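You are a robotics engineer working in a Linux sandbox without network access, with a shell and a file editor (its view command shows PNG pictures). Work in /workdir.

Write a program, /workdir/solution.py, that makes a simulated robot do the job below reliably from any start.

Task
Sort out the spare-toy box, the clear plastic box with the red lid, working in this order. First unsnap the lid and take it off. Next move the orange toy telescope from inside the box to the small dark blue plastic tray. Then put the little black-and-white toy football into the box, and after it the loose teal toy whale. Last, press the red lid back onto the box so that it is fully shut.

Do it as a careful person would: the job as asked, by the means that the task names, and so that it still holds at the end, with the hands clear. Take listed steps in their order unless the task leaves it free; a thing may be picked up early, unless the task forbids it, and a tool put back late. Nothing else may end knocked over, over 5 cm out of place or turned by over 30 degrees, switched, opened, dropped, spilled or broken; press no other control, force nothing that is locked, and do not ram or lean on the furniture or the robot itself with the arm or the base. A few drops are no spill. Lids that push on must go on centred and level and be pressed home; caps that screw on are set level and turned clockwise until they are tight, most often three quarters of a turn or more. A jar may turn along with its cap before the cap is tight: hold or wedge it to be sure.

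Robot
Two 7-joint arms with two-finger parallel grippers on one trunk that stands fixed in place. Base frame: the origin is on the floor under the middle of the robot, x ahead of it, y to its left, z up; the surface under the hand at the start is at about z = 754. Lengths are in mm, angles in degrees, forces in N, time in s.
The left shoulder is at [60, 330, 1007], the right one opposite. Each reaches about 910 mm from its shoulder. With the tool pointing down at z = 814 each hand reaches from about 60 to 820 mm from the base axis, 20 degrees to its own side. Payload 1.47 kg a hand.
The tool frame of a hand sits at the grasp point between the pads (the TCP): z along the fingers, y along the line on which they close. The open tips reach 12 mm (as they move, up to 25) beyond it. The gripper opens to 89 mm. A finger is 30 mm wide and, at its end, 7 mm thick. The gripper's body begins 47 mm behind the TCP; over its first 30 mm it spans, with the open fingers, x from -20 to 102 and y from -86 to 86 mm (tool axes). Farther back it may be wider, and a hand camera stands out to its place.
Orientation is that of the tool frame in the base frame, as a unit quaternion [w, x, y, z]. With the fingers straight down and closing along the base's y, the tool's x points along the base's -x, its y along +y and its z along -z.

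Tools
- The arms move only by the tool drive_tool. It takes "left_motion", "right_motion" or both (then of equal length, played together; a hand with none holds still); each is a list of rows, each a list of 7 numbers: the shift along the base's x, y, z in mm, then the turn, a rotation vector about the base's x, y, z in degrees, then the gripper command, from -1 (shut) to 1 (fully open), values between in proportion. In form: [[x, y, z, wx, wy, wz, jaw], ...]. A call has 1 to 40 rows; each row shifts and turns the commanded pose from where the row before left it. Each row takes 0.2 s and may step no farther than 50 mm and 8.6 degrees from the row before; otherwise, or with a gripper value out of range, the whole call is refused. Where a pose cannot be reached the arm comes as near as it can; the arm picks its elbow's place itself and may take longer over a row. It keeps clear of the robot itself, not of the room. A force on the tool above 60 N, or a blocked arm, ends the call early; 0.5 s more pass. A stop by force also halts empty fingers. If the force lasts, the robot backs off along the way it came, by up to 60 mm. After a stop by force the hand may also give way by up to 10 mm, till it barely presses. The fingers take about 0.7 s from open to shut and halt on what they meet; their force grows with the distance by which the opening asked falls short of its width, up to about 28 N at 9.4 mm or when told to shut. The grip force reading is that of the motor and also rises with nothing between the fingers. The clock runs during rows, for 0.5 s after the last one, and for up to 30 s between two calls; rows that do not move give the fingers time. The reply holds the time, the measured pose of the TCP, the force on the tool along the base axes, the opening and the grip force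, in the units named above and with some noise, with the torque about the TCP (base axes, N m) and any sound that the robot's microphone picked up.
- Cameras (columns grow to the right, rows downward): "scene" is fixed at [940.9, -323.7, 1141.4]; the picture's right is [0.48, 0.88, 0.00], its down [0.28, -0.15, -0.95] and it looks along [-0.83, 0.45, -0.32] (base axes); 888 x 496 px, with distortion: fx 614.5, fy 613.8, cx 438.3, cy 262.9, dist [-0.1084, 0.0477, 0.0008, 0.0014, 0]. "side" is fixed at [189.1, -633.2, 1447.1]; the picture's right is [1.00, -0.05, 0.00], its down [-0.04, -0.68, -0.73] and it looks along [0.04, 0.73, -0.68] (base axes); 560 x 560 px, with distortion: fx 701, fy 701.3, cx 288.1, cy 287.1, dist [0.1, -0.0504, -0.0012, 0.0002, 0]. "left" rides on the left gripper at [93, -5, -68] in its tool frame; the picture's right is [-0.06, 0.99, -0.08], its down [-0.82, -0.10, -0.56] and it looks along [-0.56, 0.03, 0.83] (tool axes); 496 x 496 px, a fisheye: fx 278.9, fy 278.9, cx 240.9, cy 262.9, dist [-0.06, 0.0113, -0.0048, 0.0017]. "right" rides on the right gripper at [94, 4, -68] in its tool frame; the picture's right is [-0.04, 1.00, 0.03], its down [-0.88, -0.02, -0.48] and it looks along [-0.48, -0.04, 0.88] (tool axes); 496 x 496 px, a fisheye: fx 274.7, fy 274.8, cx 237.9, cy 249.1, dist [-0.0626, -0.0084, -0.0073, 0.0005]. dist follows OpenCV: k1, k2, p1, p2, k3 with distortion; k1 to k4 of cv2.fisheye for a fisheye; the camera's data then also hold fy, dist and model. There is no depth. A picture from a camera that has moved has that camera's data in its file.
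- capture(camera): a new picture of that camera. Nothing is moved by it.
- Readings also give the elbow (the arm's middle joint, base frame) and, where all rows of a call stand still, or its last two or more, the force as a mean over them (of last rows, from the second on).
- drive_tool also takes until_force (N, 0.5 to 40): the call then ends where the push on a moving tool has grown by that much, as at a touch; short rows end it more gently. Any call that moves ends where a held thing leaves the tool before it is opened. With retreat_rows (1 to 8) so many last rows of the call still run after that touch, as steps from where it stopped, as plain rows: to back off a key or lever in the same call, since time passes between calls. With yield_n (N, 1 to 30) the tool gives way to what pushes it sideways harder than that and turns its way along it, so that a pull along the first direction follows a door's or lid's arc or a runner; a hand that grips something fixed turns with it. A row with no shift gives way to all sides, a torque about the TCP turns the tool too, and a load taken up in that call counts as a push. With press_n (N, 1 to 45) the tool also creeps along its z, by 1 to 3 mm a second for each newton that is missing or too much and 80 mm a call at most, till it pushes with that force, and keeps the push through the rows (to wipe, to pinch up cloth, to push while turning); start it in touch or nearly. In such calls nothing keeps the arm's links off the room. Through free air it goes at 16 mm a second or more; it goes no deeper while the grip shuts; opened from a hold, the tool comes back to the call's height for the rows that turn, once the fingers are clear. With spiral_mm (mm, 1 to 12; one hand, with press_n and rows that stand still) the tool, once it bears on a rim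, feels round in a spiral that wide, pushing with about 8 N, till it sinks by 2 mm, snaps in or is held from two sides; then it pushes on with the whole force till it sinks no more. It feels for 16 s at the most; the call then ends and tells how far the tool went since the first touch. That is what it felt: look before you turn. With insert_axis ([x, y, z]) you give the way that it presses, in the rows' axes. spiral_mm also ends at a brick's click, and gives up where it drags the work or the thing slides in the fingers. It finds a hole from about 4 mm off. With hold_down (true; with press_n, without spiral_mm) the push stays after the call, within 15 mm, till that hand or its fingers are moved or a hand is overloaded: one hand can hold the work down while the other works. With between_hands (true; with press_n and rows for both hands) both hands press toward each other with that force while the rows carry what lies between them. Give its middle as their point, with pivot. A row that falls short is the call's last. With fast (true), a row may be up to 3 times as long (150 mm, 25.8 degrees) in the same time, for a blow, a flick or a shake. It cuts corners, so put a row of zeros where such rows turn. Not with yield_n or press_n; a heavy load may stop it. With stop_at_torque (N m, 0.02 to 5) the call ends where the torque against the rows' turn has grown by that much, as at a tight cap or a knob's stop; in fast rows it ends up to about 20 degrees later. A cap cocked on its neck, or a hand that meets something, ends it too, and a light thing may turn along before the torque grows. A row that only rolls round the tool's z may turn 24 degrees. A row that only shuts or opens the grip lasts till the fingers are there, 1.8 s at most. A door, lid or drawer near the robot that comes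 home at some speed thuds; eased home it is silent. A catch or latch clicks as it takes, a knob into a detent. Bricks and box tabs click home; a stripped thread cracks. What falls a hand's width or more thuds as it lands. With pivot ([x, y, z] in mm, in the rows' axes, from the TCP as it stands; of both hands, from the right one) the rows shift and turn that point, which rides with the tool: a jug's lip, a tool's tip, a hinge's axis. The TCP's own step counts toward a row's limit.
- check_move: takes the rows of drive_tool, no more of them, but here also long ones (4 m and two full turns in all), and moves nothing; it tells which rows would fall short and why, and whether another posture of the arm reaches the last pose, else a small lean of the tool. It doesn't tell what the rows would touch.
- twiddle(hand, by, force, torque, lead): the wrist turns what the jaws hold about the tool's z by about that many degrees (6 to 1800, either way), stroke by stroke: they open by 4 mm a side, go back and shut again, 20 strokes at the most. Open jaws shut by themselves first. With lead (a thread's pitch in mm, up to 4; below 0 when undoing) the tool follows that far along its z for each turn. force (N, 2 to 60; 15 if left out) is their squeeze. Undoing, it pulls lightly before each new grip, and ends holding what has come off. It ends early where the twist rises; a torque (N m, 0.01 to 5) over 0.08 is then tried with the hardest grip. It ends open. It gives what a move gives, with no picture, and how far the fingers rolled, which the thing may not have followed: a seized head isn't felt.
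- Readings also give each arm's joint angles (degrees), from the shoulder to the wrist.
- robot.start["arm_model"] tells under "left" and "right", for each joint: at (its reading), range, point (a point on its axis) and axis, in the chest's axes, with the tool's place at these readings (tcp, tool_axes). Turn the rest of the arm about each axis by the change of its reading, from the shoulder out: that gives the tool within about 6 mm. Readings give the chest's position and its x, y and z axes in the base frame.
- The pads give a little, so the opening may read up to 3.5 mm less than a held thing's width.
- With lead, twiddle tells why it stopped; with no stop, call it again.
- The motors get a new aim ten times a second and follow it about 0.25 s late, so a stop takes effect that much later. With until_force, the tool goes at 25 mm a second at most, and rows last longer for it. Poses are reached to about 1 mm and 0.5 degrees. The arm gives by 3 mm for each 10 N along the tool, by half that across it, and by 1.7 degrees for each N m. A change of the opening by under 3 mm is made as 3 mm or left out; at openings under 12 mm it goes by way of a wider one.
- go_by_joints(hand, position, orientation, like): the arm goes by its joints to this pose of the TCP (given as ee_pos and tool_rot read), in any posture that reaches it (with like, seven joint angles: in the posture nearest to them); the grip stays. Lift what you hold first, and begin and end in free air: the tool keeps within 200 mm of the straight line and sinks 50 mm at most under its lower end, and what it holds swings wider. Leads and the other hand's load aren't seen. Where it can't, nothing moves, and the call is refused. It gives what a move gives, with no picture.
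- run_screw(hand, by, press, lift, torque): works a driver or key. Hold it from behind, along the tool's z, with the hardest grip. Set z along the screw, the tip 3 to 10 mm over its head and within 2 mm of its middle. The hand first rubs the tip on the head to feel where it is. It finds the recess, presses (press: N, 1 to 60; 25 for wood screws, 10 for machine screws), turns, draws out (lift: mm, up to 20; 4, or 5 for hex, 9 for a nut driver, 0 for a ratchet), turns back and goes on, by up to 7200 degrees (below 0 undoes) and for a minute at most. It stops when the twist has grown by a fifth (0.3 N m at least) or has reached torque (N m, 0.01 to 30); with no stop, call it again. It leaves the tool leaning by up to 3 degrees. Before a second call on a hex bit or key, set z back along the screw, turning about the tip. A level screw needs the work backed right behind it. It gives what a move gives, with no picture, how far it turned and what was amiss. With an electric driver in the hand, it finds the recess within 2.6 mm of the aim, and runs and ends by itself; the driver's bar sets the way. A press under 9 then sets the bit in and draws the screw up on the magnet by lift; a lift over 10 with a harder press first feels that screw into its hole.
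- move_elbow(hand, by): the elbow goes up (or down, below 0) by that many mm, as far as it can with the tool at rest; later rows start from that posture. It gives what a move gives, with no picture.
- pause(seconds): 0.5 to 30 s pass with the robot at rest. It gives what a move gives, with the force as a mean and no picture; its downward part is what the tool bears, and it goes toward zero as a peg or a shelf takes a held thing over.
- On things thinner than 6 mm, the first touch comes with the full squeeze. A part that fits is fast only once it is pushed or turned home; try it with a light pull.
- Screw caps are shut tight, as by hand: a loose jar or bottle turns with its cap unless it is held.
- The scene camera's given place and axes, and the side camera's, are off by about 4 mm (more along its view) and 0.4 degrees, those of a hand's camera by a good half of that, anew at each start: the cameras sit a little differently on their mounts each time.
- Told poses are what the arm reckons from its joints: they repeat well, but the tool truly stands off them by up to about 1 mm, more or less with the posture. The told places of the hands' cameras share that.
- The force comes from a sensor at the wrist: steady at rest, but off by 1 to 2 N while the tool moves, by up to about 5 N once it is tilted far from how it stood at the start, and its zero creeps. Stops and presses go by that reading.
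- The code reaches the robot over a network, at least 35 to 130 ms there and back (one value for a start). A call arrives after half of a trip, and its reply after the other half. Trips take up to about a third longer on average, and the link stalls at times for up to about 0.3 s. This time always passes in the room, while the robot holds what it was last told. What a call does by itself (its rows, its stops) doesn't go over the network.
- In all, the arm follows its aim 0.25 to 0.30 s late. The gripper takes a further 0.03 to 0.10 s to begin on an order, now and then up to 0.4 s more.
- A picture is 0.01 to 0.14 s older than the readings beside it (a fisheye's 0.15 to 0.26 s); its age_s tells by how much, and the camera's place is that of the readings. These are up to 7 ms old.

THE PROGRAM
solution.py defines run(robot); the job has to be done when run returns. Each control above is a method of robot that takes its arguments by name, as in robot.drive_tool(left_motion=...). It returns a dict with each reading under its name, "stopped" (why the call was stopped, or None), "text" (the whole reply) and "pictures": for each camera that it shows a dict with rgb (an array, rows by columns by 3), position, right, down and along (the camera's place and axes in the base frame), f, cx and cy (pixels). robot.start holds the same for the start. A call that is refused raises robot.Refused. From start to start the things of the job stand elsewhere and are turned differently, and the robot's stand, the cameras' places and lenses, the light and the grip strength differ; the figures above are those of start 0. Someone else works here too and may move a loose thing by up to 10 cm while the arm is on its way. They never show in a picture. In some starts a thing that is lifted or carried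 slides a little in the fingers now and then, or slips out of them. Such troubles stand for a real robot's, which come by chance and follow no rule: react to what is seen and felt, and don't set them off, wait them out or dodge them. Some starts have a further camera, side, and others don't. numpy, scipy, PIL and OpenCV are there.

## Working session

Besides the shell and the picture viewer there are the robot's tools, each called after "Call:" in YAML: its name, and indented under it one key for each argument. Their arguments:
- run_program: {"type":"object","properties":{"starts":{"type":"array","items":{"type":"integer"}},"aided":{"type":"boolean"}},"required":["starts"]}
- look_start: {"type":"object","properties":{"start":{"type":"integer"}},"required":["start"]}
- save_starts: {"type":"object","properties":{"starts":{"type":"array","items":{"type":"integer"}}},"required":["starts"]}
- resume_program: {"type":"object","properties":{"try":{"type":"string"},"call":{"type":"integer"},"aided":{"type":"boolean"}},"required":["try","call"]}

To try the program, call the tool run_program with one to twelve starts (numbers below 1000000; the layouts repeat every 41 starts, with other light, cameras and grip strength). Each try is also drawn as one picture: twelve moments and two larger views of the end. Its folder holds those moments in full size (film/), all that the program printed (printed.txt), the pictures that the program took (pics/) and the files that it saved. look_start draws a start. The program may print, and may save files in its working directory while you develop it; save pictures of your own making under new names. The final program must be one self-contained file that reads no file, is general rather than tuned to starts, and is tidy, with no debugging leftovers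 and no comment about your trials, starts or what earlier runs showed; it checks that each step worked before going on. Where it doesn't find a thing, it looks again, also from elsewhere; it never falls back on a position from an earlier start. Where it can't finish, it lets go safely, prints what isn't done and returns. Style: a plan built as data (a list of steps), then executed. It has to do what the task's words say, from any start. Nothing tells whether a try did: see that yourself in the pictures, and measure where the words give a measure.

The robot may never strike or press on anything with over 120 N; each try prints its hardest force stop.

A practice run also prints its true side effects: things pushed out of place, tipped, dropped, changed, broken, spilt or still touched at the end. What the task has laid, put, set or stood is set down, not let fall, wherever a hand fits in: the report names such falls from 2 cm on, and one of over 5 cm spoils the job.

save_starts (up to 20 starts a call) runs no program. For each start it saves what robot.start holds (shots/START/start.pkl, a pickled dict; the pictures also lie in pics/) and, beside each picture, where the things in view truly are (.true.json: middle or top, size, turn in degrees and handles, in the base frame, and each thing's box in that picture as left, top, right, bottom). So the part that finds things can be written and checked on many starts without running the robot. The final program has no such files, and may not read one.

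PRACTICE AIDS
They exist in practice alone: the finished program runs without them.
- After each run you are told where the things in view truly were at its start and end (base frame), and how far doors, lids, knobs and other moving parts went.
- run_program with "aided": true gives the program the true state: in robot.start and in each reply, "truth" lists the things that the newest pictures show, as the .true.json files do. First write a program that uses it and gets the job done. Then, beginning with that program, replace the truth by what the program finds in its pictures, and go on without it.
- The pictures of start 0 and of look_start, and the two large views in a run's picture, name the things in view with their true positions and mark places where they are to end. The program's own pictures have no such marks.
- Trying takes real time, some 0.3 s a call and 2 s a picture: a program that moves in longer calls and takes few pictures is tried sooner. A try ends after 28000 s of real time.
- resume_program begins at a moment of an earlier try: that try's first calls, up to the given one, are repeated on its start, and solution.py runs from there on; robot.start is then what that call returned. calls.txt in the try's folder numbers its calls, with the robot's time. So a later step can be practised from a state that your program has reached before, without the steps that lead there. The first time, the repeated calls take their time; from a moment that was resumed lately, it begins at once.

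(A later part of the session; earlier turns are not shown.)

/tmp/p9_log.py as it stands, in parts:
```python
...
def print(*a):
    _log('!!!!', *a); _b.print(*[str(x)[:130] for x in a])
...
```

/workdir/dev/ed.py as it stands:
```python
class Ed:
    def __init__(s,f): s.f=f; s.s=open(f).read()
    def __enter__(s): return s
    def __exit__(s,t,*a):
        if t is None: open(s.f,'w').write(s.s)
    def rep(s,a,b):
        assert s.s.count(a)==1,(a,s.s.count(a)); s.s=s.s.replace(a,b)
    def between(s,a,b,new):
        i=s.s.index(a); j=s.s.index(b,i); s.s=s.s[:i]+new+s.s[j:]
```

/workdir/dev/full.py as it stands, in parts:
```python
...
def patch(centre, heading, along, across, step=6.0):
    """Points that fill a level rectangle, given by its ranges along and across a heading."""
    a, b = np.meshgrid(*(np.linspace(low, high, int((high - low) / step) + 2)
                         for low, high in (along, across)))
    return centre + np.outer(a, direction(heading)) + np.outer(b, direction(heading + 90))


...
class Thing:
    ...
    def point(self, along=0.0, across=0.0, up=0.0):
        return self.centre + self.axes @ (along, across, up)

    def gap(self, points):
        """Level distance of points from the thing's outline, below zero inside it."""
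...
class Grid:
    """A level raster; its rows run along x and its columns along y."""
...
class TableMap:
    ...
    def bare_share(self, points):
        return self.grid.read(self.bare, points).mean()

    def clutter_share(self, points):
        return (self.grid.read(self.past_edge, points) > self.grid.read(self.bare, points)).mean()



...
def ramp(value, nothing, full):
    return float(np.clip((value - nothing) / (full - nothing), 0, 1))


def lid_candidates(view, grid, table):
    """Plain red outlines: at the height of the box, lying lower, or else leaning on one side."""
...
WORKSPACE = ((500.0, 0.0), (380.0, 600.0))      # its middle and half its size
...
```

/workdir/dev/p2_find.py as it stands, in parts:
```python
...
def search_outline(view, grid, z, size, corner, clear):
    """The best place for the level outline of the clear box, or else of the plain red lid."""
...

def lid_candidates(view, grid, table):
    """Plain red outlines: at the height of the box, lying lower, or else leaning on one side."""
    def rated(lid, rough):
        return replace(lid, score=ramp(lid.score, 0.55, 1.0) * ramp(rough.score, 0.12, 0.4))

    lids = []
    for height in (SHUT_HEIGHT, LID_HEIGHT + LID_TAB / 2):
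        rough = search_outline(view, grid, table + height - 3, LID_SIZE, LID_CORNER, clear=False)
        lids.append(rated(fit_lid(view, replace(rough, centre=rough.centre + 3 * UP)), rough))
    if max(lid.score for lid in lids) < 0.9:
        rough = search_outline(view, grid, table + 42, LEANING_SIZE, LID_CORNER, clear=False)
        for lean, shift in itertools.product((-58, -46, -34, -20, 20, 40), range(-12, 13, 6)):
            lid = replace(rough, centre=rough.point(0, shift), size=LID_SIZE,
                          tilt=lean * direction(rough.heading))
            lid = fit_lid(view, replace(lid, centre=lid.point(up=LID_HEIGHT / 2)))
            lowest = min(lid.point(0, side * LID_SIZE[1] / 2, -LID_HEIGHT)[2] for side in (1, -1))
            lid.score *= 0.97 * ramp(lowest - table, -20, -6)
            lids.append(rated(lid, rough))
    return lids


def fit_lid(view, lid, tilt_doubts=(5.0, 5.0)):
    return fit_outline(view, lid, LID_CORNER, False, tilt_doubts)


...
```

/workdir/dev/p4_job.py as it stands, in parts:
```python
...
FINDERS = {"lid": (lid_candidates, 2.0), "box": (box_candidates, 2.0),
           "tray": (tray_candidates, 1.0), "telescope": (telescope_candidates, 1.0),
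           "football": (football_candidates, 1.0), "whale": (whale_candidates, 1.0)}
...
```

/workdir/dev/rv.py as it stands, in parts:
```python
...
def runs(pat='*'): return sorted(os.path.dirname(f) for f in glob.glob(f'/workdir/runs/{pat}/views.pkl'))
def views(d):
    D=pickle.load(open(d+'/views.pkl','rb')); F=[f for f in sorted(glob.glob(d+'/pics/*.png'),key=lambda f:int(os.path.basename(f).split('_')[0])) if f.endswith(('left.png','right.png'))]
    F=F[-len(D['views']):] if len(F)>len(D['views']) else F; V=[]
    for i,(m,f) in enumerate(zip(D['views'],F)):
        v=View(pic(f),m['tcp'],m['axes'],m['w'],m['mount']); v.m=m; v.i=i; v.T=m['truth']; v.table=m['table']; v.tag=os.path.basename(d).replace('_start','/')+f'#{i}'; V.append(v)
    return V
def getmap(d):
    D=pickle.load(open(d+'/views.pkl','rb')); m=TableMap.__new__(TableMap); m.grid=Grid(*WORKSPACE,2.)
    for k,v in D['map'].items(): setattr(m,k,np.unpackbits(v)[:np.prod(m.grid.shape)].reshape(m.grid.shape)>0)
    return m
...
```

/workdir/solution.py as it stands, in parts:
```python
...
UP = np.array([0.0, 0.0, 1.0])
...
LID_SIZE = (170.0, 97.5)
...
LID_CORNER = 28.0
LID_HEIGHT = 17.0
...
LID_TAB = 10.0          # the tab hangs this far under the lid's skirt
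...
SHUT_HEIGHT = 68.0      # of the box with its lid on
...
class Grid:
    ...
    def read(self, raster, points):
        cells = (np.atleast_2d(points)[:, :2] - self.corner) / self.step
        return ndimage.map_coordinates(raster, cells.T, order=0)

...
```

```bash
cd /workdir/dev && cat p4_job.py
```

```text
# --------------------------------------------------------------------------------------- job

FINDERS = {"lid": (lid_candidates, 2.0), "box": (box_candidates, 2.0),
           "tray": (tray_candidates, 1.0), "telescope": (telescope_candidates, 1.0),
           "football": (football_candidates, 1.0), "whale": (whale_candidates, 1.0)}
TOYS = ("telescope", "football", "whale")
CONTAINERS = ("box", "tray")
WORKSPACE = ((500.0, 0.0), (380.0, 600.0))      # its middle and half its size
LOOKOUTS = [("left", 430, 260, 90), ("right", 430, -140, -90), ("left", 400, 200, 180),
            ("right", 480, -150, 180), ("right", 330, -60, -90), ("right", 480, 60, -90)]
LOOKOUT_HEIGHT = 310.0
HINT, SURE = 0.25, 0.55                         # scores of a sight worth a closer look, or a grip
RIM_OFFSET = (LID_SIZE[1] - LID_RIM) / 2        # from the lid's middle to the pinch
PINCH_OPENING = LID_RIM + 10.0
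UNSNAP_SPOT = -40.0                             # along the lid: over the hand that holds the box
HOLD_TILT = 68.0
HEADINGS = np.arange(0, 360, 7.5)
TOY_MARGINS = (10.0, 7.0, 4.5)                  # between a toy and each open finger


@dataclass(frozen=True)
class Grip:
    """A way to take a toy: where along it, with the hand turned by how much, give or take."""
    along: float
    width: float
    angle: float = 0.0
    slack: float = 10.0


GRIPS = {"telescope": [Grip(6, 21), Grip(-8, 21), Grip(20, 21)],
         "football": [Grip(0, 17, slack=300)],
         "whale": [Grip(-15, 19, slack=7), Grip(0, 40, angle=90, slack=4), Grip(7, 27)]}


def rim_pose(lid, up, along=0.0):
    """The left hand over the rim of the lid's left side."""
    return Pose(lid.point(along, RIM_OFFSET, up), lid.heading + 180, lid.tilt)


def pinched_lid(pose, along=0.0):
    """Where the lid is when a hand at this pose pinches its rim."""
    rim = Thing(pose.tip, wrap(pose.heading - 180), LID_SIZE, tilt=pose.tilt)
    return replace(rim, centre=rim.point(-along, -RIM_OFFSET, LID_RECESS))


def holding_pose(box, along, across, z):
    """The right hand, nearly level and with its camera up, pointing at the box's near end."""
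    return Pose(at_height(box.point(along, across), z), box.heading + 180,
                HOLD_TILT * direction(box.heading - 90))


class Job:
    """What is known of the table and the things on it, and the actions that the plan calls."""

    def __init__(self, robot):
        self.robot = robot
        self.sounds = []
        readings = dict(robot.start)
        self.arms = {side: Arm(robot, side, readings, self.sounds) for side in ("left", "right")}
        self.left, self.right = self.arms.values()
        self.table = TABLE_GUESS
        self.survey_views = []
        self.map = None
        self.things = {}
        self.held = {}
        self.view = None
        self.box_home = None
        self.box_held_at = None
        self.lid_shut = True
        self.pinch_spot = 0.0
        self.failed_grips = []
        self.attempt = 0

    def perform(self, step):
        """Tries a step till it has worked, starting afresh from empty hands after a setback."""
        for self.attempt in range(step.attempts):
            try:
                self.let_go()
                step.action(self, *step.arguments)
                return True
            except (Setback, self.robot.Refused) as setback:
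                print(f"{step.title}: {setback}")
        return False

    # ---- moving about

    def travel(self, arm, goal, opening=None):
        """Goes to a pose over the things on the table, turning where the camera has room."""
        level = self.table + TRAVEL_HEIGHT
        if arm.aim.tip[2] < level - 5 and level_distance(arm.aim.tip, goal.tip) > 10:
            arm.move(arm.aim.raised_to(level), step=20.0)
        end = goal.raised_to(max(goal.tip[2], level))
        route = [end]
        if self.map and self.swept_clutter(arm, route) > 0.2:
            rolls = np.clip(arm.present_roll, -170, 170), arm.roll(end)
            spots = [arm.aim.toward(end, share).tip - (back, 0, 0)
                     for share in (0, 0.5, 1) for back in (0, 100)]
            detours = [[arm.over(spot, heading_of(arm.shoulder - spot) + roll) for roll in rolls]
                       + [end] for spot in spots if arm.radius(spot) > 220]
            route = min([route] + detours, key=lambda route: self.swept_clutter(arm, route)
                        + 0.03 * len(arm.path(route, 45.0)))
        arm.move(*route, opening=opening, step=30.0 if arm in self.held else 45.0)
        if goal.tip[2] < end.tip[2]:
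            arm.move(goal, step=5.0, until_force=4)

    def swept_clutter(self, arm, route):
        return sum(self.camera_clutter(pose) for pose in arm.path(route, 45.0)
                   if pose.tip[2] < self.table + 220)

    def camera_clutter(self, pose):
        return self.map.clutter_share(patch(pose.tip, pose.heading, (-150, -60), (-45, 45), 15.0))

    def rest(self, arm):
        tip = np.array([300.0, arm.sign * 450.0, self.table + 270.0])
        if np.linalg.norm(arm.aim.tip - tip) > 20:
            self.travel(arm, Pose(tip, heading_of(arm.shoulder - tip)))

    def engage(self, arm):
        """Leaves the room over the table to one arm."""
        self.rest(self.left if arm is self.right else self.right)

    def crowding(self, points, names, margin):
        """How deep the points reach into the named things and a margin round them."""
        return sum(max(margin - self.things[name].gap(points).min(), 0)
                   for name in names if name in self.things)

    def awkwardness(self, arm, pose):
        """A cost for turning the wrist far, and for bringing the camera low over clutter."""
        roll = arm.roll(pose)
        return (8 * self.camera_clutter(pose) + 10 * max(abs(roll) - 150, 0)
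                + abs(roll - arm.present_roll) / 300)

    def best_heading(self, arm, tip, wanted, slack):
        """A heading near the wanted line that suits the arm."""
        return min(wanted + HEADINGS, key=lambda heading: self.awkwardness(arm, Pose(tip, heading))
                   + (wrap(heading - wanted, 180) / slack) ** 2)

    def free_place(self, name, thing, preferred):
        """The place nearest to the preferred one where a thing can lie on the bare table."""
        half = np.array(thing.size) / 2 + 12
        others = [other for other in self.things if other != name]

        def cost(centre):
            area = patch(centre, thing.heading, (-half[0], half[0]), (-half[1], half[1]), 10.0)
            return (level_distance(centre, preferred) + 1500 * (1 - self.map.bare_share(area))
                    + 20 * self.crowding(area, others, 25)
                    + 100 * self.camera_clutter(rim_pose(replace(thing, centre=centre), 0)))

        return min([preferred, *patch(preferred, thing.heading, (-150, 150), (-300, 150), 20.0)],
                   key=cost)

    def let_go(self):
        """Sets down whatever the hands hold, and lifts them clear."""
        self.listen()
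        if self.held.get(self.left) == "lid" and self.lid_shut:
            self.release(self.left)
        for arm, name in list(self.held.items()):
            if name == "box":
                continue
            if arm.opening < EMPTY_OPENING:
                self.note_loss(arm)
            elif name == "lid":
                self.set_lid_aside()
            else:
                self.set_toy_aside(arm, name)
        if self.held.get(self.right) == "box":
            self.release_box()

    def note_loss(self, arm):
        """What has slipped out of a hand is to be sought under that hand."""
        name = self.held.pop(arm)
        if name == "lid":
            self.things[name] = pinched_lid(arm.pose, self.pinch_spot)
        else:
            self.things[name].centre = arm.pose.tip

    def release(self, arm):
        arm.set_jaws(arm.opening + 11)
        self.held.pop(arm, None)
        arm.move(arm.aim.raised_to(max(self.table + TRAVEL_HEIGHT, arm.aim.tip[2] + 25)), step=20.0)

    def withdraw(self):
        for arm in self.arms.values():
            self.rest(arm)

    # ---- looking

    def survey(self):
        """Corrects the cameras, maps the bare table and finds the things on it."""
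        views = [arm.look() for arm in self.arms.values()]
        for side, x, y, heading in LOOKOUTS[:3]:
            arm = self.arms[side]
            arm.move(Pose(np.array([x, y, self.table + LOOKOUT_HEIGHT]), heading))
            views.append(arm.look())
        self.survey_views = views
        self.table = self.calibrate(10.0)
        self.map = TableMap(views, Grid(*WORKSPACE, 2.0), self.table)
        for name in ("lid", "tray", "whale", "football"):
            if self.spot(name, views, *WORKSPACE, HINT):
                self.map.exempt(self.things[name])

    def calibrate(self, table_doubt):
        return calibrate(self.survey_views, [arm.mount for arm in self.arms.values()],
                         Grid(*WORKSPACE, 2.0), self.table, table_doubt)

    def spot(self, name, views, middle, half_size, least_score=SURE):
        """The likeliest sight of a thing in a region, if any; it stands free, not in clutter."""
        finder, step = FINDERS[name]
        grid = Grid(middle, half_size, step)
        sights = [thing for view in views for thing in finder(view, grid, self.table)]
        for thing in sights:
            reach = thing.size[0] / 2 + 40
            ground = patch(thing.centre, 0.0, (-reach, reach), (-reach, reach))
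            if name not in TOYS:
                ground = ground[thing.gap(ground) > 20]
            thing.score *= ((1 - self.map.clutter_share(ground))
                            * ramp(self.map.bare_share(ground), 0.1, 0.4))

        def credit(thing):
            last = self.things.get(name)
            moved = level_distance(thing.centre, last.centre) if last else np.inf
            return thing.score * (1 + 0.3 * closeness(moved, 0, 15))

        sights = [thing for thing in sights if thing.score > least_score]
        best = max(sights, key=credit, default=None)
        if best:
            self.things[name] = best
        return best

    def search(self, arm, name):
        """Looks for a thing all over the table, from one lookout after another."""
        best_score = HINT
        for side, x, y, heading in sorted(LOOKOUTS, key=lambda lookout: lookout[0] != arm.side):
            scout = self.arms[side]
            self.engage(scout)
            self.travel(scout, Pose(np.array([x, y, self.table + LOOKOUT_HEIGHT]), heading))
            if self.spot(name, [scout.look()], *WORKSPACE, best_score):
                best_score = self.things[name].score
            if best_score > SURE:
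                break
        if best_score == HINT:
            raise Setback(f"the {name} is nowhere in sight")
        self.engage(arm)

    def locate(self, arm, name, viewpoint, opening=None):
        """Looks at a thing from close by, and follows it if it is not where it was last seen."""
        self.engage(arm)
        for _ in range(5):
            if name not in self.things:
                self.search(arm, name)
            expected = self.things[name]
            self.travel(arm, viewpoint(expected), opening)
            self.view = arm.look()
            found = self.spot(name, [self.view], expected.centre, 130 + expected.size[0] / 2, HINT)
            if found and level_distance(found.centre, expected.centre) > 20:
                continue
            if found and found.score > SURE - 0.05 * min(self.attempt, 4):
                return found
            del self.things[name]
        raise Setback(f"the {name} cannot be made out from close by")

    def locate_lid(self):
        return self.locate(self.left, "lid", self.overview, PINCH_OPENING)

    def overview(self, thing):
        """The left hand with its camera straight over the lid or the box."""
        tip = thing.centre - 50 * direction(thing.heading) + 80 * UP
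        return self.left.over(tip, thing.heading + 180)

    def locate_container(self, arm, name):
        def viewpoint(container):
            past = 40.0 if name == "box" else 58.0
            return self.peering_pose(arm, container, self.heading_in(arm, name), past)

        return self.locate(arm, name, viewpoint)

    def peering_pose(self, arm, thing, heading, past=40.0):
        """The hand a little past a thing, so that its camera looks down on it steeply."""
        tip = at_height(thing.centre + past * direction(heading), self.table + TRAVEL_HEIGHT)
        return arm.over(tip, heading)

    def heading_in(self, arm, name):
        """The jaws open along the box, which is too narrow for them, but across the tray."""
        container = self.things[name]
        if name == "box":
            return self.best_heading(arm, container.centre, container.heading + 90, 3.0)
        return self.best_heading(arm, container.centre, container.heading, 20.0)

    def lies_in(self, name, container):
        return (container in self.things
                and self.things[container].gap(self.things[name].centre) < -3)

    # ---- the lid

    def take_off_lid(self):
        lid = self.locate_lid()
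        if self.lid_shut:
            for name in ("tray", "whale", "football"):
                self.spot(name, [self.view], lid.centre, 250)
            self.pinch(replace(lid, tilt=np.zeros(3)), UNSNAP_SPOT)
            self.steady_box()
            self.unsnap()
        elif self.lies_aside(lid):
            return
        else:
            self.pinch(lid)
        self.let_go()
        if not self.lies_aside(self.locate_lid()):
            raise Setback("the lid does not lie beside the box")

    def lies_aside(self, lid):
        return lid.centre[2] < self.table + 35 and np.linalg.norm(lid.tilt) < 10

    def pinch(self, lid, along=0.0):
        """Takes the lid by its rim: one finger in the recess, the other on the skirt."""
        leaning = np.linalg.norm(lid.tilt) > 30
        self.travel(self.left, rim_pose(lid, 20, along), PINCH_OPENING - 5 * leaning)
        leeway = (0.01, 0.01) if self.lid_shut else (0.3, 0.3)
        seen = fit_lid(self.left.look(), lid, leeway)
        if seen.score < 0.55 or np.linalg.norm(seen.centre - lid.centre) > 6:
            raise Setback("the lid is not where it was")
        lid = self.things["lid"] = seen
        if self.lies_aside(lid):    # resting on its tab, it tips toward the finger that presses it
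            lid = replace(lid, centre=lid.point(0, 1), tilt=lid.tilt - 3 * direction(lid.heading))
        grip, normal = rim_pose(lid, -LID_RECESS, along), lid.axes[:, 2]
        self.left.move(grip.shifted(12 * normal), step=10.0)
        if abs(self.left.touch_down(grip.tip @ normal, force=2.0, beyond=10.0, up=normal)) > 8:
            raise Setback("the fingers missed the lid's recess")
        self.left.move(self.left.aim.shifted(-0.7 * normal))
        if abs(self.left.set_jaws(0) - LID_RIM) > 4:
            self.release(self.left)
            raise Setback("the fingers missed the lid's rim")
< truncated lines 333-360 >
...ps home."""
        for sound in self.sounds:
            self.lid_shut = {"pop": False, "snap": True}.get(sound, self.lid_shut)
        self.sounds.clear()

    def holding_place(self):
        """The nearest place for the box at which the right hand has room to hold it."""
        box = self.things["box"]
        others = ("tray", "whale", "football")
        caution = 12.0 * min(self.attempt, 4)

        def cost(place):
            effort = level_distance(place.centre, box.centre) + 2 * abs(place.heading - box.heading)
            lane = patch(place.centre, place.heading, (-225, -30), (-65, 65), 12.0)
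            body = patch(place.centre, place.heading, (-80, 80), (-45, 45), 12.0)
            wrist = [place.point(along) for along in (-260, -320, -380)]
            faults = (self.right.radius(place.centre) - UPRIGHT_REACH + 30,
                      self.right.radius(wrist[1]) - 590 + caution,
                      135 + caution - min(map(self.left.radius, wrist)),
                      -25 - place.heading, place.heading - 45)
            return (effort + 10 * np.clip(faults, 0, None).sum()
                    + 10 * self.crowding(np.vstack([lane, body]), others, 6)
                    + 500 * (1 - self.map.bare_share(body)))

        shifts = itertools.product((-105, -75, -50, -30, -15, 0, 15, 30, 60, 100), repeat=2)
        return min((replace(box, centre=box.centre + (*shift, 0), heading=box.heading + swing)
                    for shift in shifts for swing in (-24, -16, -8, 0, 8, 16, 28, 45)), key=cost)

    def slide_box(self, place):
        """Slides the box over the table by the pinched lid."""
        box = self.things["box"]
        if level_distance(place.centre, box.centre) + abs(place.heading - box.heading) > 1:
            goal = rim_pose(place, 0, self.pinch_spot).raised_to(self.left.aim.tip[2])
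            stages = [self.left.aim.toward(goal, share) for share in np.linspace(0.1, 1, 10)]
            self.left.move(*stages, step=6.0)
            self.things.update(box=place, lid=pinched_lid(self.left.aim, self.pinch_spot))

    def hold_box(self):
        box, high, low = self.things["box"], self.table + 100, self.table + 15
        beside = holding_pose(box, -90, -160, high)
        self.travel(self.right, replace(beside, tilt=np.zeros(3)), FULL_OPENING)
        self.held[self.right] = "box"
        self.right.move(beside, holding_pose(box, -88, 0, high), step=30.0)
        self.right.move(holding_pose(box, -88, 0, low), step=5.0, until_force=5)
        self.right.move(holding_pose(box, -35, 0, low), step=5.0, until_force=6)
        if abs(self.right.set_jaws(0) - BOX_SIZE[1] + 10) > 8:
            raise Setback("the right hand has no hold of the box")

    def release_box(self):
        box, high = self.things["box"], self.table + 100
        beside = holding_pose(box, -90, -160, high)
        self.right.set_jaws(FULL_OPENING)
        if self.right.aim.tip[2] < high - 10:
            self.right.move(holding_pose(box, -90, 0, self.right.aim.tip[2] + 3), step=15.0)
            self.right.move(holding_pose(box, -90, 0, high), step=30.0)
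        self.right.move(beside, replace(beside, tilt=np.zeros(3)))
        del self.held[self.right]

    def lift_lid(self):
        """Lifts the pinched lid till its tab clears the box, and levels it."""
        start = self.left.aim
        level = max(self.table + SHUT_HEIGHT + 26, start.tip[2])
        self.left.move(start.raised_to(min(start.tip[2] + 15, level)),
                       Pose(at_height(start.tip, level), start.heading), step=12.0)

    def set_lid_aside(self):
        self.lift_lid()
        box, lid = self.things["box"], pinched_lid(self.left.aim, self.pinch_spot)
        lid.heading = box.heading
        lid.centre = at_height(self.free_place("lid", lid, box.point(0, 135)), lid.centre[2])
        self.left.move(rim_pose(lid, -LID_RECESS, self.pinch_spot), step=25.0)
        lid.centre[2] = self.table + LID_HEIGHT + LID_TAB
        self.things["lid"] = lid
        self.left.touch_down(lid.centre[2] - LID_RECESS, beyond=14.0)
        self.release(self.left)

    def shut_box(self):
        if not (self.attempt and self.lid_is_seated()):
            self.put_on_lid()
        self.return_box()
        self.press_lid()

    def put_on_lid(self):
        if not self.lies_aside(self.things["lid"]):
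            self.take_off_lid()
        box = self.locate(self.left, "box", self.overview, PINCH_OPENING)
        seat = Thing(at_height(box.centre, self.table + SHUT_HEIGHT + 1), box.heading, LID_SIZE)
        self.pinch(self.locate_lid())
        self.lift_lid()
        self.left.move(rim_pose(seat, 23), step=35.0)
        self.hook_lid(seat)
        self.things["lid"] = pinched_lid(self.left.aim)
        self.release(self.left)
        if not self.lid_is_seated():
            raise Setback("the lid does not sit on the box")

    def hook_lid(self, seat):
        """Hooks the lid's pinched side over the box, which lines the two up, and swings it down."""
        hand = self.left.pose
        lid = pinched_lid(hand)
        seen = fit_lid(self.left.look(), lid, (0.01, 5.0))
        if seen.score < 0.55:
            raise Setback("the lid has shifted in the fingers")
        lid = replace(lid, centre=lid.point((seen.centre - lid.centre) @ lid.axes[:, 0]),
                      tilt=seen.tilt)
        hinge = seat.point(0, BOX_SIZE[1] / 2, -LID_HEIGHT)

        def stage(lean, *offset):
            swing = turn(-lean * seat.axes[:, 0])
            centre = hinge + swing @ (seat.centre - hinge) + seat.axes @ offset
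            carry = swing @ seat.axes @ lid.axes.T
            return Pose.of_tool(centre + carry @ (hand.tcp - lid.centre), carry @ hand.axes)

        self.left.move(stage(8, -3, 6, 24), step=10.0)
        self.left.move(stage(8, -3, 6, 10), stage(8, 0, 6, 8.5), stage(8, 0, 6, 5),
                       stage(8, 0, -3, 5), step=1.8, until_force=4)
        closing = [stage(lean, 0, lean / 8 - 4, 3 + lean / 4) for lean in range(7, -1, -1)]
        sinking = [stage(0, 0, -4, up) for up in range(2, -7, -1)]
        if not self.left.feel(closing + sinking, 3.0):
            raise Setback("the lid missed the box")
        if self.left.pose.tip[2] > stage(0, 0, 0, 4.5).tip[2]:
            raise Setback("the lid caught on the rim of the box")

    def lid_is_seated(self):
        lid = self.locate_lid()
        return (abs(lid.centre[2] - self.table - SHUT_HEIGHT) < 10
                and np.linalg.norm(lid.tilt) < 4 and abs(self.touch_lid()) < 3)

    def touch_lid(self, along=0.0):
        """Puts the shut fingers on the lid; gives how far over its shut height it stands."""
        lid = self.things["lid"]
        spot = at_height(lid.point(along), self.table + SHUT_HEIGHT - LID_RECESS)
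        if np.linalg.norm(self.left.aim.tip - spot) > 5:
            self.travel(self.left, Pose(spot + 22 * UP, lid.heading + 180), 0)
            self.left.touch_down(spot[2] + 1)
        return self.left.pose.tip[2] - spot[2]

    def return_box(self):
        """Slides the box back, if it had to be moved far to be held and its place is free."""
        home, lid = self.box_home, self.things["lid"]
        far = level_distance(lid.centre, home.centre) > 28 or abs(lid.heading - home.heading) > 18
        still_there = level_distance(lid.centre, self.box_held_at.centre) < 30
        footprint = patch(home.centre, home.heading, (-75, 75), (-38, 38))
        if far and still_there and not self.crowding(footprint, ["tray"], 0):
            self.things["box"] = replace(lid, size=BOX_SIZE)
            self.pinch(replace(lid, tilt=np.zeros(3)))
            self.slide_box(home)
            self.release(self.left)
            self.locate_lid()

    def press_lid(self):
        """Presses the lid till it is heard to snap home."""
        for along, force in ((0, 40), (-30, 45), (30, 45), (0, 45)):
            if abs(self.touch_lid(along)) > 3:
                raise Setback("the lid does not sit level")
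            self.left.drive([self.left.aim] * 10, press_n=force)
            self.left.drive(self.left.path([self.left.aim.shifted(45 * UP)], 8.0))
            self.listen()
            if self.lid_shut:
                return
        raise Setback("the lid did not snap home")

    # ---- the toys

    def move_toy(self, name, container):
        if name == "telescope" and not self.attempt:
            box = self.things["box"]
            self.things[name] = replace(box, heading=box.heading + 90)
        for sought in (name, container):
            if sought not in self.things:
                self.search(self.right, sought)
        ends = self.things[name].centre, self.things[container].centre
        reaches = [max(map(arm.radius, ends)) for arm in (self.left, self.right)]
        arm = self.right if reaches[1] < max(reaches[0], UPRIGHT_REACH) else self.left
        self.locate_toy(arm, name)
        if not self.lies_in(name, container):
            self.put(arm, name, container, overhang=self.pick(arm, name))
        self.locate_container(arm, container)
        self.spot(name, [self.view], self.things[container].centre, 130)
        if not self.lies_in(name, container):
            raise Setback(f"the {name} is not in the {container}")

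    def locate_toy(self, arm, name):
        def viewpoint(toy):
            return self.peering_pose(arm, toy, self.plan_grip(arm, name)[0].heading)

        toy = self.locate(arm, name, viewpoint, 40.0)
        for container in CONTAINERS:
            if container in self.things and self.things[container].gap(toy.centre) < 80:
                self.spot(container, [self.view], toy.centre, 180)

    def plan_grip(self, arm, name):
        """The pose and the opening that suit a toy best, have room, and have not failed before."""
        toy = self.things[name]
        options = []
        for (rank, grip), askew in itertools.product(enumerate(GRIPS[name]), HEADINGS):
            pose = Pose(toy.point(grip.along), toy.heading + grip.angle + askew)
            repeats = sum(closeness(level_distance(pose.tip, failed.tip), 0, 8)
                          * closeness(wrap(pose.heading - failed.heading, 180), 0, 15)
                          for failed in self.failed_grips)
            cost = (2 * rank + (wrap(askew, 180) / grip.slack) ** 2 + 8 * repeats
                    + self.awkwardness(arm, pose))
            for margin in TOY_MARGINS:
                opening = grip.width + 2 * margin
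                tight = max(9 - self.finger_room(pose, opening, name), 0) ** 2 / 6
                options.append((cost + tight + (TOY_MARGINS[0] - margin) ** 2 / 10, pose, opening))
        return min(options, key=lambda option: option[0])[1:]

    def finger_room(self, pose, opening, toy_name):
        """The least gap between the open fingers and the things round a toy."""
        room = np.inf
        for name, thing in self.things.items():
            back = opening / 2 + (KNUCKLE_THICKNESS if name == "box" else FINGER_THICKNESS)
            half = FINGER_WIDTH / 2
            gaps = thing.gap(patch(pose.tip, pose.heading, (-half, half), (-back, back)))
            if name in CONTAINERS and self.lies_in(toy_name, name):
                room = min(room, -gaps.max() - 4)
            elif name != toy_name:
                room = min(room, gaps.min())
        return room

    def pick(self, arm, name):
        """Lifts a toy; gives how far its middle stands out ahead of the fingers."""
        floor = self.table + FLOOR_HEIGHT * any(self.lies_in(name, c) for c in CONTAINERS)
        grip, opening = self.plan_grip(arm, name)
        above = arm.over(at_height(grip.tip, self.table + BOX_HEIGHT + 12), grip.heading)
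        arm.move(above, opening=opening)
        if arm.touch_down(floor) > 6:
            self.failed_grips.append(grip)
            arm.move(above, step=20.0)
            raise Setback(f"the fingers did not get down beside the {name}")
        arm.move(arm.aim.shifted((TIP_REACH - finger_reach(arm.opening)) * UP))
        if arm.set_jaws(0) < EMPTY_OPENING:
            self.failed_grips.append(grip)
            self.release(arm)
            raise Setback(f"the fingers missed the {name}")
        self.held[arm] = name
        arm.move(arm.aim.raised_to(self.table + TRAVEL_HEIGHT), step=15.0)
        return (self.things[name].centre - grip.tip) @ direction(grip.heading)

    def put(self, arm, name, container, overhang):
        """Sets a toy down beside the others; it touches early if it has sagged in the fingers."""
        for sag in (7, 12, 16):
            place = self.locate_container(arm, container)
            inmates = [toy for toy in TOYS if toy != name and toy in self.things
                       and self.lies_in(toy, container)]
            for toy in inmates:
                self.spot(toy, [self.view], place.centre, 90)
            play = min(30, 40 - arm.opening / 2) if container == "box" else 0
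            spot = min(place.point(-play), place.point(play),
                       key=lambda spot: self.crowding(spot[None], inmates, 60))
            heading = self.heading_in(arm, container)
            tip = at_height(spot - overhang * direction(heading), self.table + BOX_HEIGHT + 12)
            arm.move(arm.over(tip, heading))
            if arm.touch_down(self.table + FLOOR_HEIGHT + 1.5) < sag:
                self.things[name] = replace(self.things[name], centre=spot)
                self.release(arm)
                return
            arm.move(arm.aim.raised_to(self.table + TRAVEL_HEIGHT), step=15.0)
        raise Setback(f"there is no room for the {name} in the {container}")

    def set_toy_aside(self, arm, name):
        toy = self.things[name]
        toy.centre = self.free_place(name, replace(toy, size=(70.0, 70.0)), toy.centre)
        heading = self.best_heading(arm, toy.centre, 0.0, 300.0)
        self.travel(arm, arm.over(at_height(toy.centre, self.table + TRAVEL_HEIGHT), heading))
        arm.touch_down(self.table + 1.5)
        self.release(arm)


# -------------------------------------------------------------------------------------- plan

@dataclass(frozen=True)
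class Step:
    title: str
    action: Callable
    arguments: tuple = ()
    attempts: int = 6


PLAN = [
    Step("look over the table", Job.survey, attempts=2),
    Step("unsnap the lid and take it off", Job.take_off_lid, attempts=10),
    Step("move the telescope to the tray", Job.move_toy, ("telescope", "tray")),
    Step("put the football into the box", Job.move_toy, ("football", "box")),
    Step("put the whale into the box", Job.move_toy, ("whale", "box")),
    Step("press the lid back onto the box", Job.shut_box, attempts=12),
]
FINISH = Step("take the hands clear", Job.withdraw, attempts=3)


def run(robot):
    job = Job(robot)
    undone = list(itertools.dropwhile(job.perform, PLAN))
    if not job.perform(FINISH):
        undone.append(FINISH)
    for step in undone:
        print(f"Not done: {step.title}")
```

```bash
cd /workdir/dev && sed -n 328,366p p4_job.py; cat rv.py; cat t_lid.py; cat l1.py; cat p9_log.py; cat mk
```

```text
            raise Setback("the fingers missed the lid's recess")
        self.left.move(self.left.aim.shifted(-0.7 * normal))
        if abs(self.left.set_jaws(0) - LID_RIM) > 4:
            self.release(self.left)
            raise Setback("the fingers missed the lid's rim")
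        self.held[self.left], self.pinch_spot = "lid", along

    def steady_box(self):
        """Brings the box, pinched by its lid, to where the right hand can hold it, and holds it."""
        lid = pinched_lid(self.left.pose, self.pinch_spot)
        self.table = lid.centre[2] - SHUT_HEIGHT
        self.calibrate(0.5)
        box = Thing(at_height(lid.centre, self.table + BOX_HEIGHT), lid.heading, BOX_SIZE)
        self.things["box"] = box
        self.box_home = self.box_home or box
        self.box_held_at = self.holding_place()
        self.slide_box(self.box_held_at)
        self.hold_box()

    def unsnap(self):
        """Pulls up the pinched rim till the lid pops off and no longer tugs at the hand."""
        start = self.left.aim
        for lift in (12, 18, 24):
            self.left.move(start.shifted(lift * UP), step=1.3, until_force=40)
            self.listen()
            if not self.lid_shut or self.left.reading("contact_force")[2] > -1.5:
                self.lid_shut = False
                return
        self.left.move(start, step=3.0)
        raise Setback("the lid did not come off")

    def listen(self):
        """Keeps track of the lid by its sounds: it pops off and snaps home."""
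        for sound in self.sounds:
            self.lid_shut = {"pop": False, "snap": True}.get(sound, self.lid_shut)
        self.sounds.clear()

    def holding_place(self):
        """The nearest place for the box at which the right hand has room to hold it."""
from common import *
import common,sys,os
exec(open('/workdir/dev/p1_head.py').read()+open('/workdir/dev/p2_find.py').read()+open('/workdir/dev/p3_arm.py').read()+open('/workdir/dev/p4_job.py').read())
np.set_printoptions(precision=1,suppress=True,linewidth=200)
NAMES = {'lid': 'lid', 'box': 'spare toy box', 'tray': 'toy tray', 'telescope': 'toy telescope', 'football': 'toy football', 'whale': 'toy whale'}
def runs(pat='*'): return sorted(os.path.dirname(f) for f in glob.glob(f'/workdir/runs/{pat}/views.pkl'))
def views(d):
    D=pickle.load(open(d+'/views.pkl','rb')); F=[f for f in sorted(glob.glob(d+'/pics/*.png'),key=lambda f:int(os.path.basename(f).split('_')[0])) if f.endswith(('left.png','right.png'))]
    F=F[-len(D['views']):] if len(F)>len(D['views']) else F; V=[]
    for i,(m,f) in enumerate(zip(D['views'],F)):
        v=View(pic(f),m['tcp'],m['axes'],m['w'],m['mount']); v.m=m; v.i=i; v.T=m['truth']; v.table=m['table']; v.tag=os.path.basename(d).replace('_start','/')+f'#{i}'; V.append(v)
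    return V
def getmap(d):
    D=pickle.load(open(d+'/views.pkl','rb')); m=TableMap.__new__(TableMap); m.grid=Grid(*WORKSPACE,2.)
    for k,v in D['map'].items(): setattr(m,k,np.unpackbits(v)[:np.prod(m.grid.shape)].reshape(m.grid.shape)>0)
    return m
def draw(v,t,corner,clear,im=None,sc=2,col=(0,255,0)):
    if im is None: im=cv2.resize(v.rgb.astype('uint8'),None,fx=sc,fy=sc,interpolation=cv2.INTER_CUBIC)
    o,n=rounded_outline(t.size,corner,4.); up,lo=(1,4) if clear else (3,17)
    f=(((v.origin-t.centre)@t.axes-o)*n).sum(1)>0
    c,r,_=v.project(t.centre+(o-np.outer(np.where(f,lo,up),UP))@t.axes.T)
    for a,b in zip(c,r): cv2.circle(im,(int(round((a+.5)*sc-.5)),int(round((b+.5)*sc-.5))),1,col,-1)
    return im
def lab(im,t):
    im=np.ascontiguousarray(im.astype('uint8')); cv2.putText(im,t,(1,12),0,.45,(0,255,0)); return im
from rv import *
from multiprocessing import Pool
def job(a):
    d,i=a; v=views(d)[i]; T=v.T.get('lid')
    if T is None: return ''
    o=v.tag+' '+v.m['who'][:14]+f" z{T['c'][2]+9-v.table:.0f} t{T.get('tilt')}"
    g=Grid(T['c']+(3,-5,0),215,2.)
    for h in (SHUT_HEIGHT,22):
        r=search_outline(v,g,v.table+h-3,LID_SIZE,LID_CORNER,False); l=fit_lid(v,replace(r,centre=r.centre+3*UP))
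        o+=f" | r{r.score:.2f} e{(r.centre-T['c'])[:2]} {wrap(r.heading-T['yaw'],180):.0f} -> s{l.score:.2f} e{l.centre-T['c']-9*UP} {wrap(l.heading-T['yaw'],180):.1f} t{np.linalg.norm(l.tilt):.0f}"
    return o
if __name__=='__main__':
    A=[(d,v.i) for d in runs(sys.argv[1]) for v in views(d) if 'locate_lid' in v.m['who'] or 'survey' in v.m['who']]
    with Pool(4) as p: print('\n'.join(p.map(job,A)))
from rv import *
V=views('/workdir/runs/022_start13'); ims=[]
for i in (25,26,27,28,29,31,33,34,35,37,40,43,46):
    v=V[i]; t=v.T['lid']; t0=time.time(); C=lid_candidates(v,Grid(t['c'],215,2.),v.table); C2=sorted(C,key=lambda x:-x.score); b=C2[0]
    r=search_outline(v,Grid(t['c'],215,2.),v.table+42,LEANING_SIZE,28,False)
    print(i,round(v.tcp[2]-v.table),'rough',round(r.score,2),r.centre[:2]-t['c'][:2],'|',round(b.score,2),b.point(up=-8.5)-t['c'],round(b.heading),b.tilt@turn(UP*b.heading),[round(float(x.score),2) for x in C2[1:6]],[round(float(x.score),2) for x in C[:2]],round(time.time()-t0,1))
    if i in (25,28,31,35): ims.append(draw(v,b,28,False,sc=1))
save('a.png',grid(ims,2))


# ==== development logging ====
import builtins as _b, pickle as _pk, traceback as _tb, sys as _sys
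np.set_printoptions(precision=1, suppress=True, linewidth=250)
_T = {}; _V = []; _N = [0]
_NAMES = {'lid': 'lid', 'box': 'spare toy box', 'tray': 'toy tray', 'telescope': 'toy telescope', 'football': 'toy football', 'whale': 'toy whale'}
def _log(*a):
    with open('log.txt', 'a') as f: _b.print(*a, file=f)
def print(*a):
    _log('!!!!', *a); _b.print(*[str(x)[:130] for x in a])
def _who():
    f = _sys._getframe(); o = []
    while f:
        if f.f_code.co_name in vars(Job) and f.f_code.co_name != 'perform': o.append(f.f_code.co_name)
        f = f.f_back
    return '<'.join(o[:2])
_take = Arm.take_in
def _take_in(s, r):
    _take(s, r); _N[0] += 1
    tr = r.get('truth') or []
    if isinstance(tr, dict): tr = tr.get('things', [])
    for t in tr:
        if t['name'] in _NAMES.values():
            t = dict(t); t['c'] = np.array(t.get('centre', t.get('top')), float); o = _T.get(t['name'])
            if o is None or np.linalg.norm(o['c'] - t['c']) > 2.5 or abs(o.get('tilt', 0) - t.get('tilt', 0)) > 1.5 and t['name'] == 'lid':
                _log('      TRUTH', t['name'], t['c'], t['yaw'], t.get('tilt'), t.get('foot_top_z'))
            _T[t['name']] = t
    if not r.get('pictures'):
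        ex = [l[:110] for l in r['text'].split('\n') if not l.startswith(('left_', 'right_', 'chest', 'time_s', 'left joints', 'right joints', 'stopped in')) and l]
        st = r['stopped'] or ''
        _log(_N[0], r['time_s'], _who(), s.side[0].upper(), s.pose.tip, f'h{s.pose.heading:.0f} F', s.reading('contact_force'), f'w{s.opening} q', np.rint(s.reading('joint angles')).astype(int), 'TOUCH' if 'force on the tool changed' in st else st[:90], *ex)
Arm.take_in = _take_in
_look = Arm.look
def _look2(s):
    v = _look(s); v.n = _N[0]
    _V.append(dict(n=_N[0], who=_who(), side=s.side, tcp=v.tcp, axes=v.tool_axes, w=s.opening, mount=s.mount.copy(), table=_J[0].table, truth=dict(_T), things=_pk.loads(_pk.dumps({k: vars(t) for k, t in _J[0].things.items()}))))
    _log(_N[0], 'LOOK #%d' % (len(_V) - 1), s.side)
    return v
Arm.look = _look2
def _err(name, t):
    o = f'{name} {t.centre} h{t.heading:.1f} tilt{t.tilt[:2]} s{t.score:.2f}'
    T = _T.get(_NAMES[name])
    if T: o += f" ERR {t.centre[:2] - T['c'][:2]} {wrap(t.heading - T['yaw'], 180):.1f}"
    return o
_spot = Job.spot
def _spot2(s, name, *a):
    t = _spot(s, name, *a); _log('      spot', _err(name, t) if t else name + ' NONE'); return t
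Job.spot = _spot2
_fit = fit_lid
def fit_lid(view, lid, *a):
    t = _fit(view, lid, *a)
    if a: _log('      fit', _err('lid', t), 'moved', t.centre - lid.centre)
    return t
_J = []
_perform = Job.perform
def _perform2(s, step):
    _J[:] = [s]; _log('==== ', step.title)
    try: return _perform(s, step)
    except Exception: _log(_tb.format_exc()); raise
    finally:
        _log('     table', round(s.table, 1), 'mounts', s.left.mount, s.right.mount)
        _pk.dump(dict(views=_V, map=s.map and {k: np.packbits(v) for k, v in vars(s.map).items() if k != 'grid'}), open('views.pkl', 'wb'))
Job.perform = _perform2
#!/bin/bash
cd /workdir/dev
cat p1_head.py <(echo) p2_find.py p3_arm.py p4_job.py > full.py
if [ "$1" = clean ]; then cp full.py ../solution.py; else cat full.py p9_log.py $@ > ../solution.py; fi
python3 -c "import sys; sys.dont_write_bytecode=True; sys.path.insert(0,'..'); import solution"; wc -l full.py
```

```bash
cd /workdir/dev && nproc && cat > l2.py <<'E'
from rv import *
from multiprocessing import Pool
def job(a):
    d,i=a; v=views(d)[i]; T=v.T.get('lid')
    if T is None: return None
    sv='survey' in v.m['who'] or 'search' in v.m['who']
    g=Grid(*WORKSPACE,2.) if sv else Grid(T['c']+(3,-5,0),215,2.)
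    t0=time.process_time(); C=lid_candidates(v,g,v.table); dt=time.process_time()-t0
    m=getmap(d)
    for th in C:
        reach=th.size[0]/2+40; gr=patch(th.centre,0.,(-reach,reach),(-reach,reach)); gr=gr[th.gap(gr)>20]
        th.score*=(1-m.clutter_share(gr))*ramp(m.bare_share(gr),.1,.4)
    k=int(np.argmax([c.score for c in C])); b=C[k]
    e=b.point(up=-8.5)-T['c']
    return f"{v.tag} {v.m['who'][:10]} n{len(C)} k{k} s{b.score:.2f} lvl{max(c.score for c in C[:2]):.2f} e{e} tilt{np.linalg.norm(b.tilt):.0f}/{T.get('tilt')} {dt:.1f}s"
if __name__=='__main__':
    A=[(d,v.i) for d in runs(sys.argv[1]) for v in views(d) if 'locate_lid' in v.m['who'] or 'survey' in v.m['who']]
    with Pool(4) as p: R=[r for r in p.map(job,A) if r]
    print(len(R)); print('\n'.join(r for r in R if ' n2 ' not in r))
E
export OMP_NUM_THREADS=1; time python3 l2.py '022*'
```

```text
2
141
022/13#1 survey n32 k0 s0.67 lvl0.67 e[ -8.  -27.8  17.5] tilt4/0 3.0s
022/13#2 survey n32 k8 s0.13 lvl0.12 e[155.2 487.4 -16.9] tilt46/0 3.5s
022/13#25 locate<loc n32 k9 s0.93 lvl0.28 e[-1.6  0.2 -1.8] tilt45/45 2.0s
022/13#28 locate<loc n32 k10 s0.93 lvl0.32 e[-1.   0.2 -0.2] tilt44/45 2.1s
022/13#31 locate<loc n32 k10 s0.93 lvl0.32 e[-1.   0.5 -0.2] tilt44/45 1.9s
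022/13#34 locate<loc n32 k10 s0.93 lvl0.43 e[-0.7  0.3 -1.5] tilt44/45 2.0s
022/13#35 locate<loc n32 k10 s0.93 lvl0.52 e[-1.4  0.3  0.1] tilt44/45 2.1s
022/13#37 locate<loc n32 k10 s0.93 lvl0.28 e[-2.   0.2  0.7] tilt44/45 2.0s
022/13#40 locate<loc n32 k10 s0.93 lvl0.44 e[-1.  -0.4 -1.7] tilt44/45 2.0s
022/13#43 locate<loc n32 k10 s0.93 lvl0.34 e[-0.6  0.1 -1.5] tilt44/45 2.1s
022/13#46 locate<loc n32 k10 s0.93 lvl0.32 e[-1.3  0.5 -0.4] tilt44/45 1.9s
022/13#49 locate<loc n32 k10 s0.93 lvl0.45 e[-0.7  0.  -1.9] tilt44/45 1.8s
022/13#52 locate<loc n32 k10 s0.93 lvl0.36 e[-0.9  0.1 -0.6] tilt44/45 2.2s
022/13#55 locate<loc n32 k10 s0.93 lvl0.38 e[-0.7 -0.  -1.7] tilt43/45 2.1s
022/13#56 locate<loc n32 k10 s0.93 lvl0.54 e[-1.2 -0.   0.5] tilt44/45 1.9s
022/13#58 locate<loc n32 k10 s0.93 lvl0.40 e[-1.6  0.1  0.4] tilt44/45 2.2s
022/13#61 locate<loc n32 k10 s0.93 lvl0.35 e[-1.3  0.1 -0.5] tilt44/45 2.0s
022/13#64 locate<loc n32 k11 s0.93 lvl0.49 e[-0.6 -0.2 -0.5] tilt44/45 1.9s
022/13#66 locate<loc n32 k10 s0.93 lvl0.66 e[-1.8 -0.2 -0.4] tilt46/47 1.9s
022/13#79 locate<loc n32 k10 s0.76 lvl0.14 e[-1.8 -0.3  0. ] tilt46/47 1.8s
022/13#82 locate<loc n32 k10 s0.93 lvl0.27 e[-0.9 -0.1 -1. ] tilt46/47 2.1s
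022/13#83 locate<loc n32 k6 s0.93 lvl0.55 e[-5.5  0.4  7.4] tilt55/47 2.0s
022/15#3 survey n32 k3 s0.28 lvl0.16 e[ 247.6 -468.5  -14.3] tilt60/0 3.5s
022/17#1 survey n32 k11 s0.56 lvl0.54 e[ 2.5 15.5 -9. ] tilt46/0 3.4s
022/17#3 survey n32 k0 s0.24 lvl0.24 e[  62.8 -699.6   -8.8] tilt2/0 3.6s
022/18#3 survey n32 k6 s0.29 lvl0.13 e[ 125.3 -369.7   -4.9] tilt59/0 3.7s
022/19#2 survey n32 k29 s0.26 lvl0.16 e[ -4.2   6.9 -20.1] tilt43/0 3.4s
022/22#1 survey n32 k0 s0.65 lvl0.65 e[-2.5 -5.   0.2] tilt4/0 3.3s
022/22#2 survey n32 k29 s0.32 lvl0.24 e[ -1.5   5.6 -13.3] tilt41/0 3.5s
022/25#1 survey n32 k8 s0.92 lvl0.72 e[ -7.6 -19.6  -1.1] tilt46/0 3.4s
022/25#3 survey n32 k4 s0.25 lvl0.18 e[ -47.6 -129.3   -4.3] tilt59/0 3.9s
022/26#0 survey n32 k18 s0.92 lvl0.65 e[ 1.6  1.9 -2.5] tilt2/0 3.6s
022/26#1 survey n32 k6 s0.93 lvl0.69 e[ 4.  -3.4  2.2] tilt58/0 3.3s
022/26#3 survey n32 k6 s0.30 lvl0.04 e[  90.3 -452.    -8.8] tilt59/0 3.6s
022/26#4 survey n32 k0 s0.75 lvl0.75 e[-2.1 -3.4 -5.2] tilt2/0 3.4s
022/29#2 survey n32 k0 s0.70 lvl0.70 e[-0.9 -1.8  3. ] tilt1/0 3.6s
022/29#3 survey n32 k6 s0.59 lvl0.37 e[-10.5  11.6 -18.5] tilt58/0 3.3s
022/4#1 survey n32 k0 s0.88 lvl0.88 e[-1.   0.2 -3.5] tilt3/0 3.4s
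022/4#2 survey n32 k0 s0.89 lvl0.89 e[-1.2 -3.   2. ] tilt4/0 3.8s
022/4#3 survey n32 k31 s0.32 lvl0.24 e[   6.2 -488.3    4. ] tilt43/0 3.8s
022/52#1 survey n32 k11 s0.93 lvl0.75 e[  4.1  11.6 -11.9] tilt46/0 3.3s
022/52#3 survey n32 k5 s0.69 lvl0.50 e[ -2.7  -3.5 -14.1] tilt58/0 3.5s
022/8#3 survey n32 k4 s0.22 lvl0.16 e[ 302.2 -422.8  -11.9] tilt57/0 3.4s
real	4m2.066s
user	7m23.071s
sys	0m12.711s
```

```bash
cd /workdir/dev && sed -i "s/if 'locate_lid' in v.m\['who'\] or 'survey' in v.m\['who'\]\]/if 'locate_lid' in v.m['who']]/; s/print('\\\\n'.join(r for r in R if ' n2 ' not in r))/print('\\\\n'.join(r for r in R if ' n2 ' not in r or float(r.split(' s')[1][:4])<0.93))/" l2.py && tail -3 l2.py && export OMP_NUM_THREADS=1 && time python3 l2.py '01[6-9]*'
```

```text
    A=[(d,v.i) for d in runs(sys.argv[1]) for v in views(d) if 'locate_lid' in v.m['who']]
    with Pool(4) as p: R=[r for r in p.map(job,A) if r]
    print(len(R)); print('\n'.join(r for r in R if ' n2 ' not in r or float(r.split(' s')[1][:4])<0.93))
78
018/21#20 locate<loc n32 k1 s0.88 lvl0.88 e[-1.5 -1.   0.8] tilt3/3 2.0s
018/9#5 locate<loc n2 k0 s0.87 lvl0.87 e[0.1 1.2 0.2] tilt3/0 0.4s
018/9#7 locate<loc n2 k1 s0.90 lvl0.90 e[-0.7  1.2  1.2] tilt3/3 0.4s
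018/9#18 locate<loc n2 k1 s0.91 lvl0.91 e[-0.3  0.6  1.3] tilt3/3 0.4s
018/9#23 locate<loc n32 k0 s0.84 lvl0.84 e[-0.3  1.7  1.8] tilt2/0 2.2s
019/0#5 locate<loc n32 k0 s0.82 lvl0.82 e[-0.4 -0.9 -1.1] tilt3/0 2.5s
real	1m19.503s
user	2m17.648s
sys	0m3.080s
```

```bash
cd /workdir/dev && python3 - <<'E'
from ed import Ed
with Ed('p2_find.py') as e:
    e.rep('''def lid_candidates(view, grid, table):
    """Plain red outlines: at the height of the box, lying lower, or else leaning on one side."""
    def rated(lid, rough):
        return replace(lid, score=ramp(lid.score, 0.55, 1.0) * ramp(rough.score, 0.12, 0.4))

    lids = []
    for height in (SHUT_HEIGHT, LID_HEIGHT + LID_TAB / 2):
        rough = search_outline(view, grid, table + height - 3, LID_SIZE, LID_CORNER, clear=False)
        lids.append(rated(fit_lid(view, replace(rough, centre=rough.centre + 3 * UP)), rough))
    if max(lid.score for lid in lids) < 0.9:
''','''def rated(lid, rough):
    return replace(lid, score=ramp(lid.score, 0.55, 1.0) * ramp(rough.score, 0.12, 0.4))


def lid_candidates(view, grid, table):
    """Plain red outlines, at the height of the box or lying lower."""
    for height in (SHUT_HEIGHT, LID_HEIGHT + LID_TAB / 2):
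        rough = search_outline(view, grid, table + height - 3, LID_SIZE, LID_CORNER, clear=False)
        yield rated(fit_lid(view, replace(rough, centre=rough.centre + 3 * UP)), rough)


def loose_lid_candidates(view, grid, table):
    """A lid that is off may also lean on one of its long sides."""
    lids = list(lid_candidates(view, grid, table))
    if max(lid.score for lid in lids) < 0.75:
''')
with Ed('p4_job.py') as e:
    e.rep('''FINDERS = {"lid": (lid_candidates, 2.0), "box": (box_candidates, 2.0),
           "tray": (tray_candidates, 1.0), "telescope": (telescope_candidates, 1.0),
           "football": (football_candidates, 1.0), "whale": (whale_candidates, 1.0)}
''','''FINDERS = {"lid": (lid_candidates, 2.0), "loose lid": (loose_lid_candidates, 2.0),
           "box": (box_candidates, 2.0), "tray": (tray_candidates, 1.0),
           "telescope": (telescope_candidates, 1.0), "football": (football_candidates, 1.0),
           "whale": (whale_candidates, 1.0)}
''')
    e.rep('''finder, step = FINDERS[name]''','''finder, step = FINDERS["loose lid" if name == "lid" and not self.lid_shut else name]''')
E
./mk clean; awk 'length>100' ../solution.py
cat > unused.py <<'E'
import ast,re,collections
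s=open('/workdir/solution.py').read(); t=ast.parse(s)
defs=[]
for n in ast.walk(t):
    if isinstance(n,(ast.FunctionDef,ast.ClassDef)): defs.append(n.name)
    if isinstance(n,(ast.Import,ast.ImportFrom)): defs+= [a.asname or a.name for a in n.names]
for n in t.body:
    if isinstance(n,ast.Assign):
        defs+=[x.id for tg in n.targets for x in ast.walk(tg) if isinstance(x,ast.Name)]
use=collections.Counter()
for n in ast.walk(t):
    if isinstance(n,ast.Name) and isinstance(n.ctx,ast.Load): use[n.id]+=1
    if isinstance(n,ast.Attribute) and isinstance(n.ctx,ast.Load): use[n.attr]+=1
print('unused defs',[d for d in defs if not use[d]])
print('unused attrs',{n.attr for n in ast.walk(t) if isinstance(n,ast.Attribute) and isinstance(n.ctx,ast.Store) and not use[n.attr]})
for f in ast.walk(t):
    if isinstance(f,ast.FunctionDef):
        st={n.id for n in ast.walk(f) if isinstance(n,ast.Name) and isinstance(n.ctx,ast.Store)}|{a.arg for a in f.args.args}
        ld={n.id for n in ast.walk(f) if isinstance(n,ast.Name) and isinstance(n.ctx,ast.Load)}
        if st-ld-{'_','self'}: print(f.name,st-ld-{'_','self'})
E
python3 unused.py
```

```text
1397 full.py
unused defs ['run', '__init__', '__init__', '__init__', '__init__', '__init__']
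unused attrs set()
```

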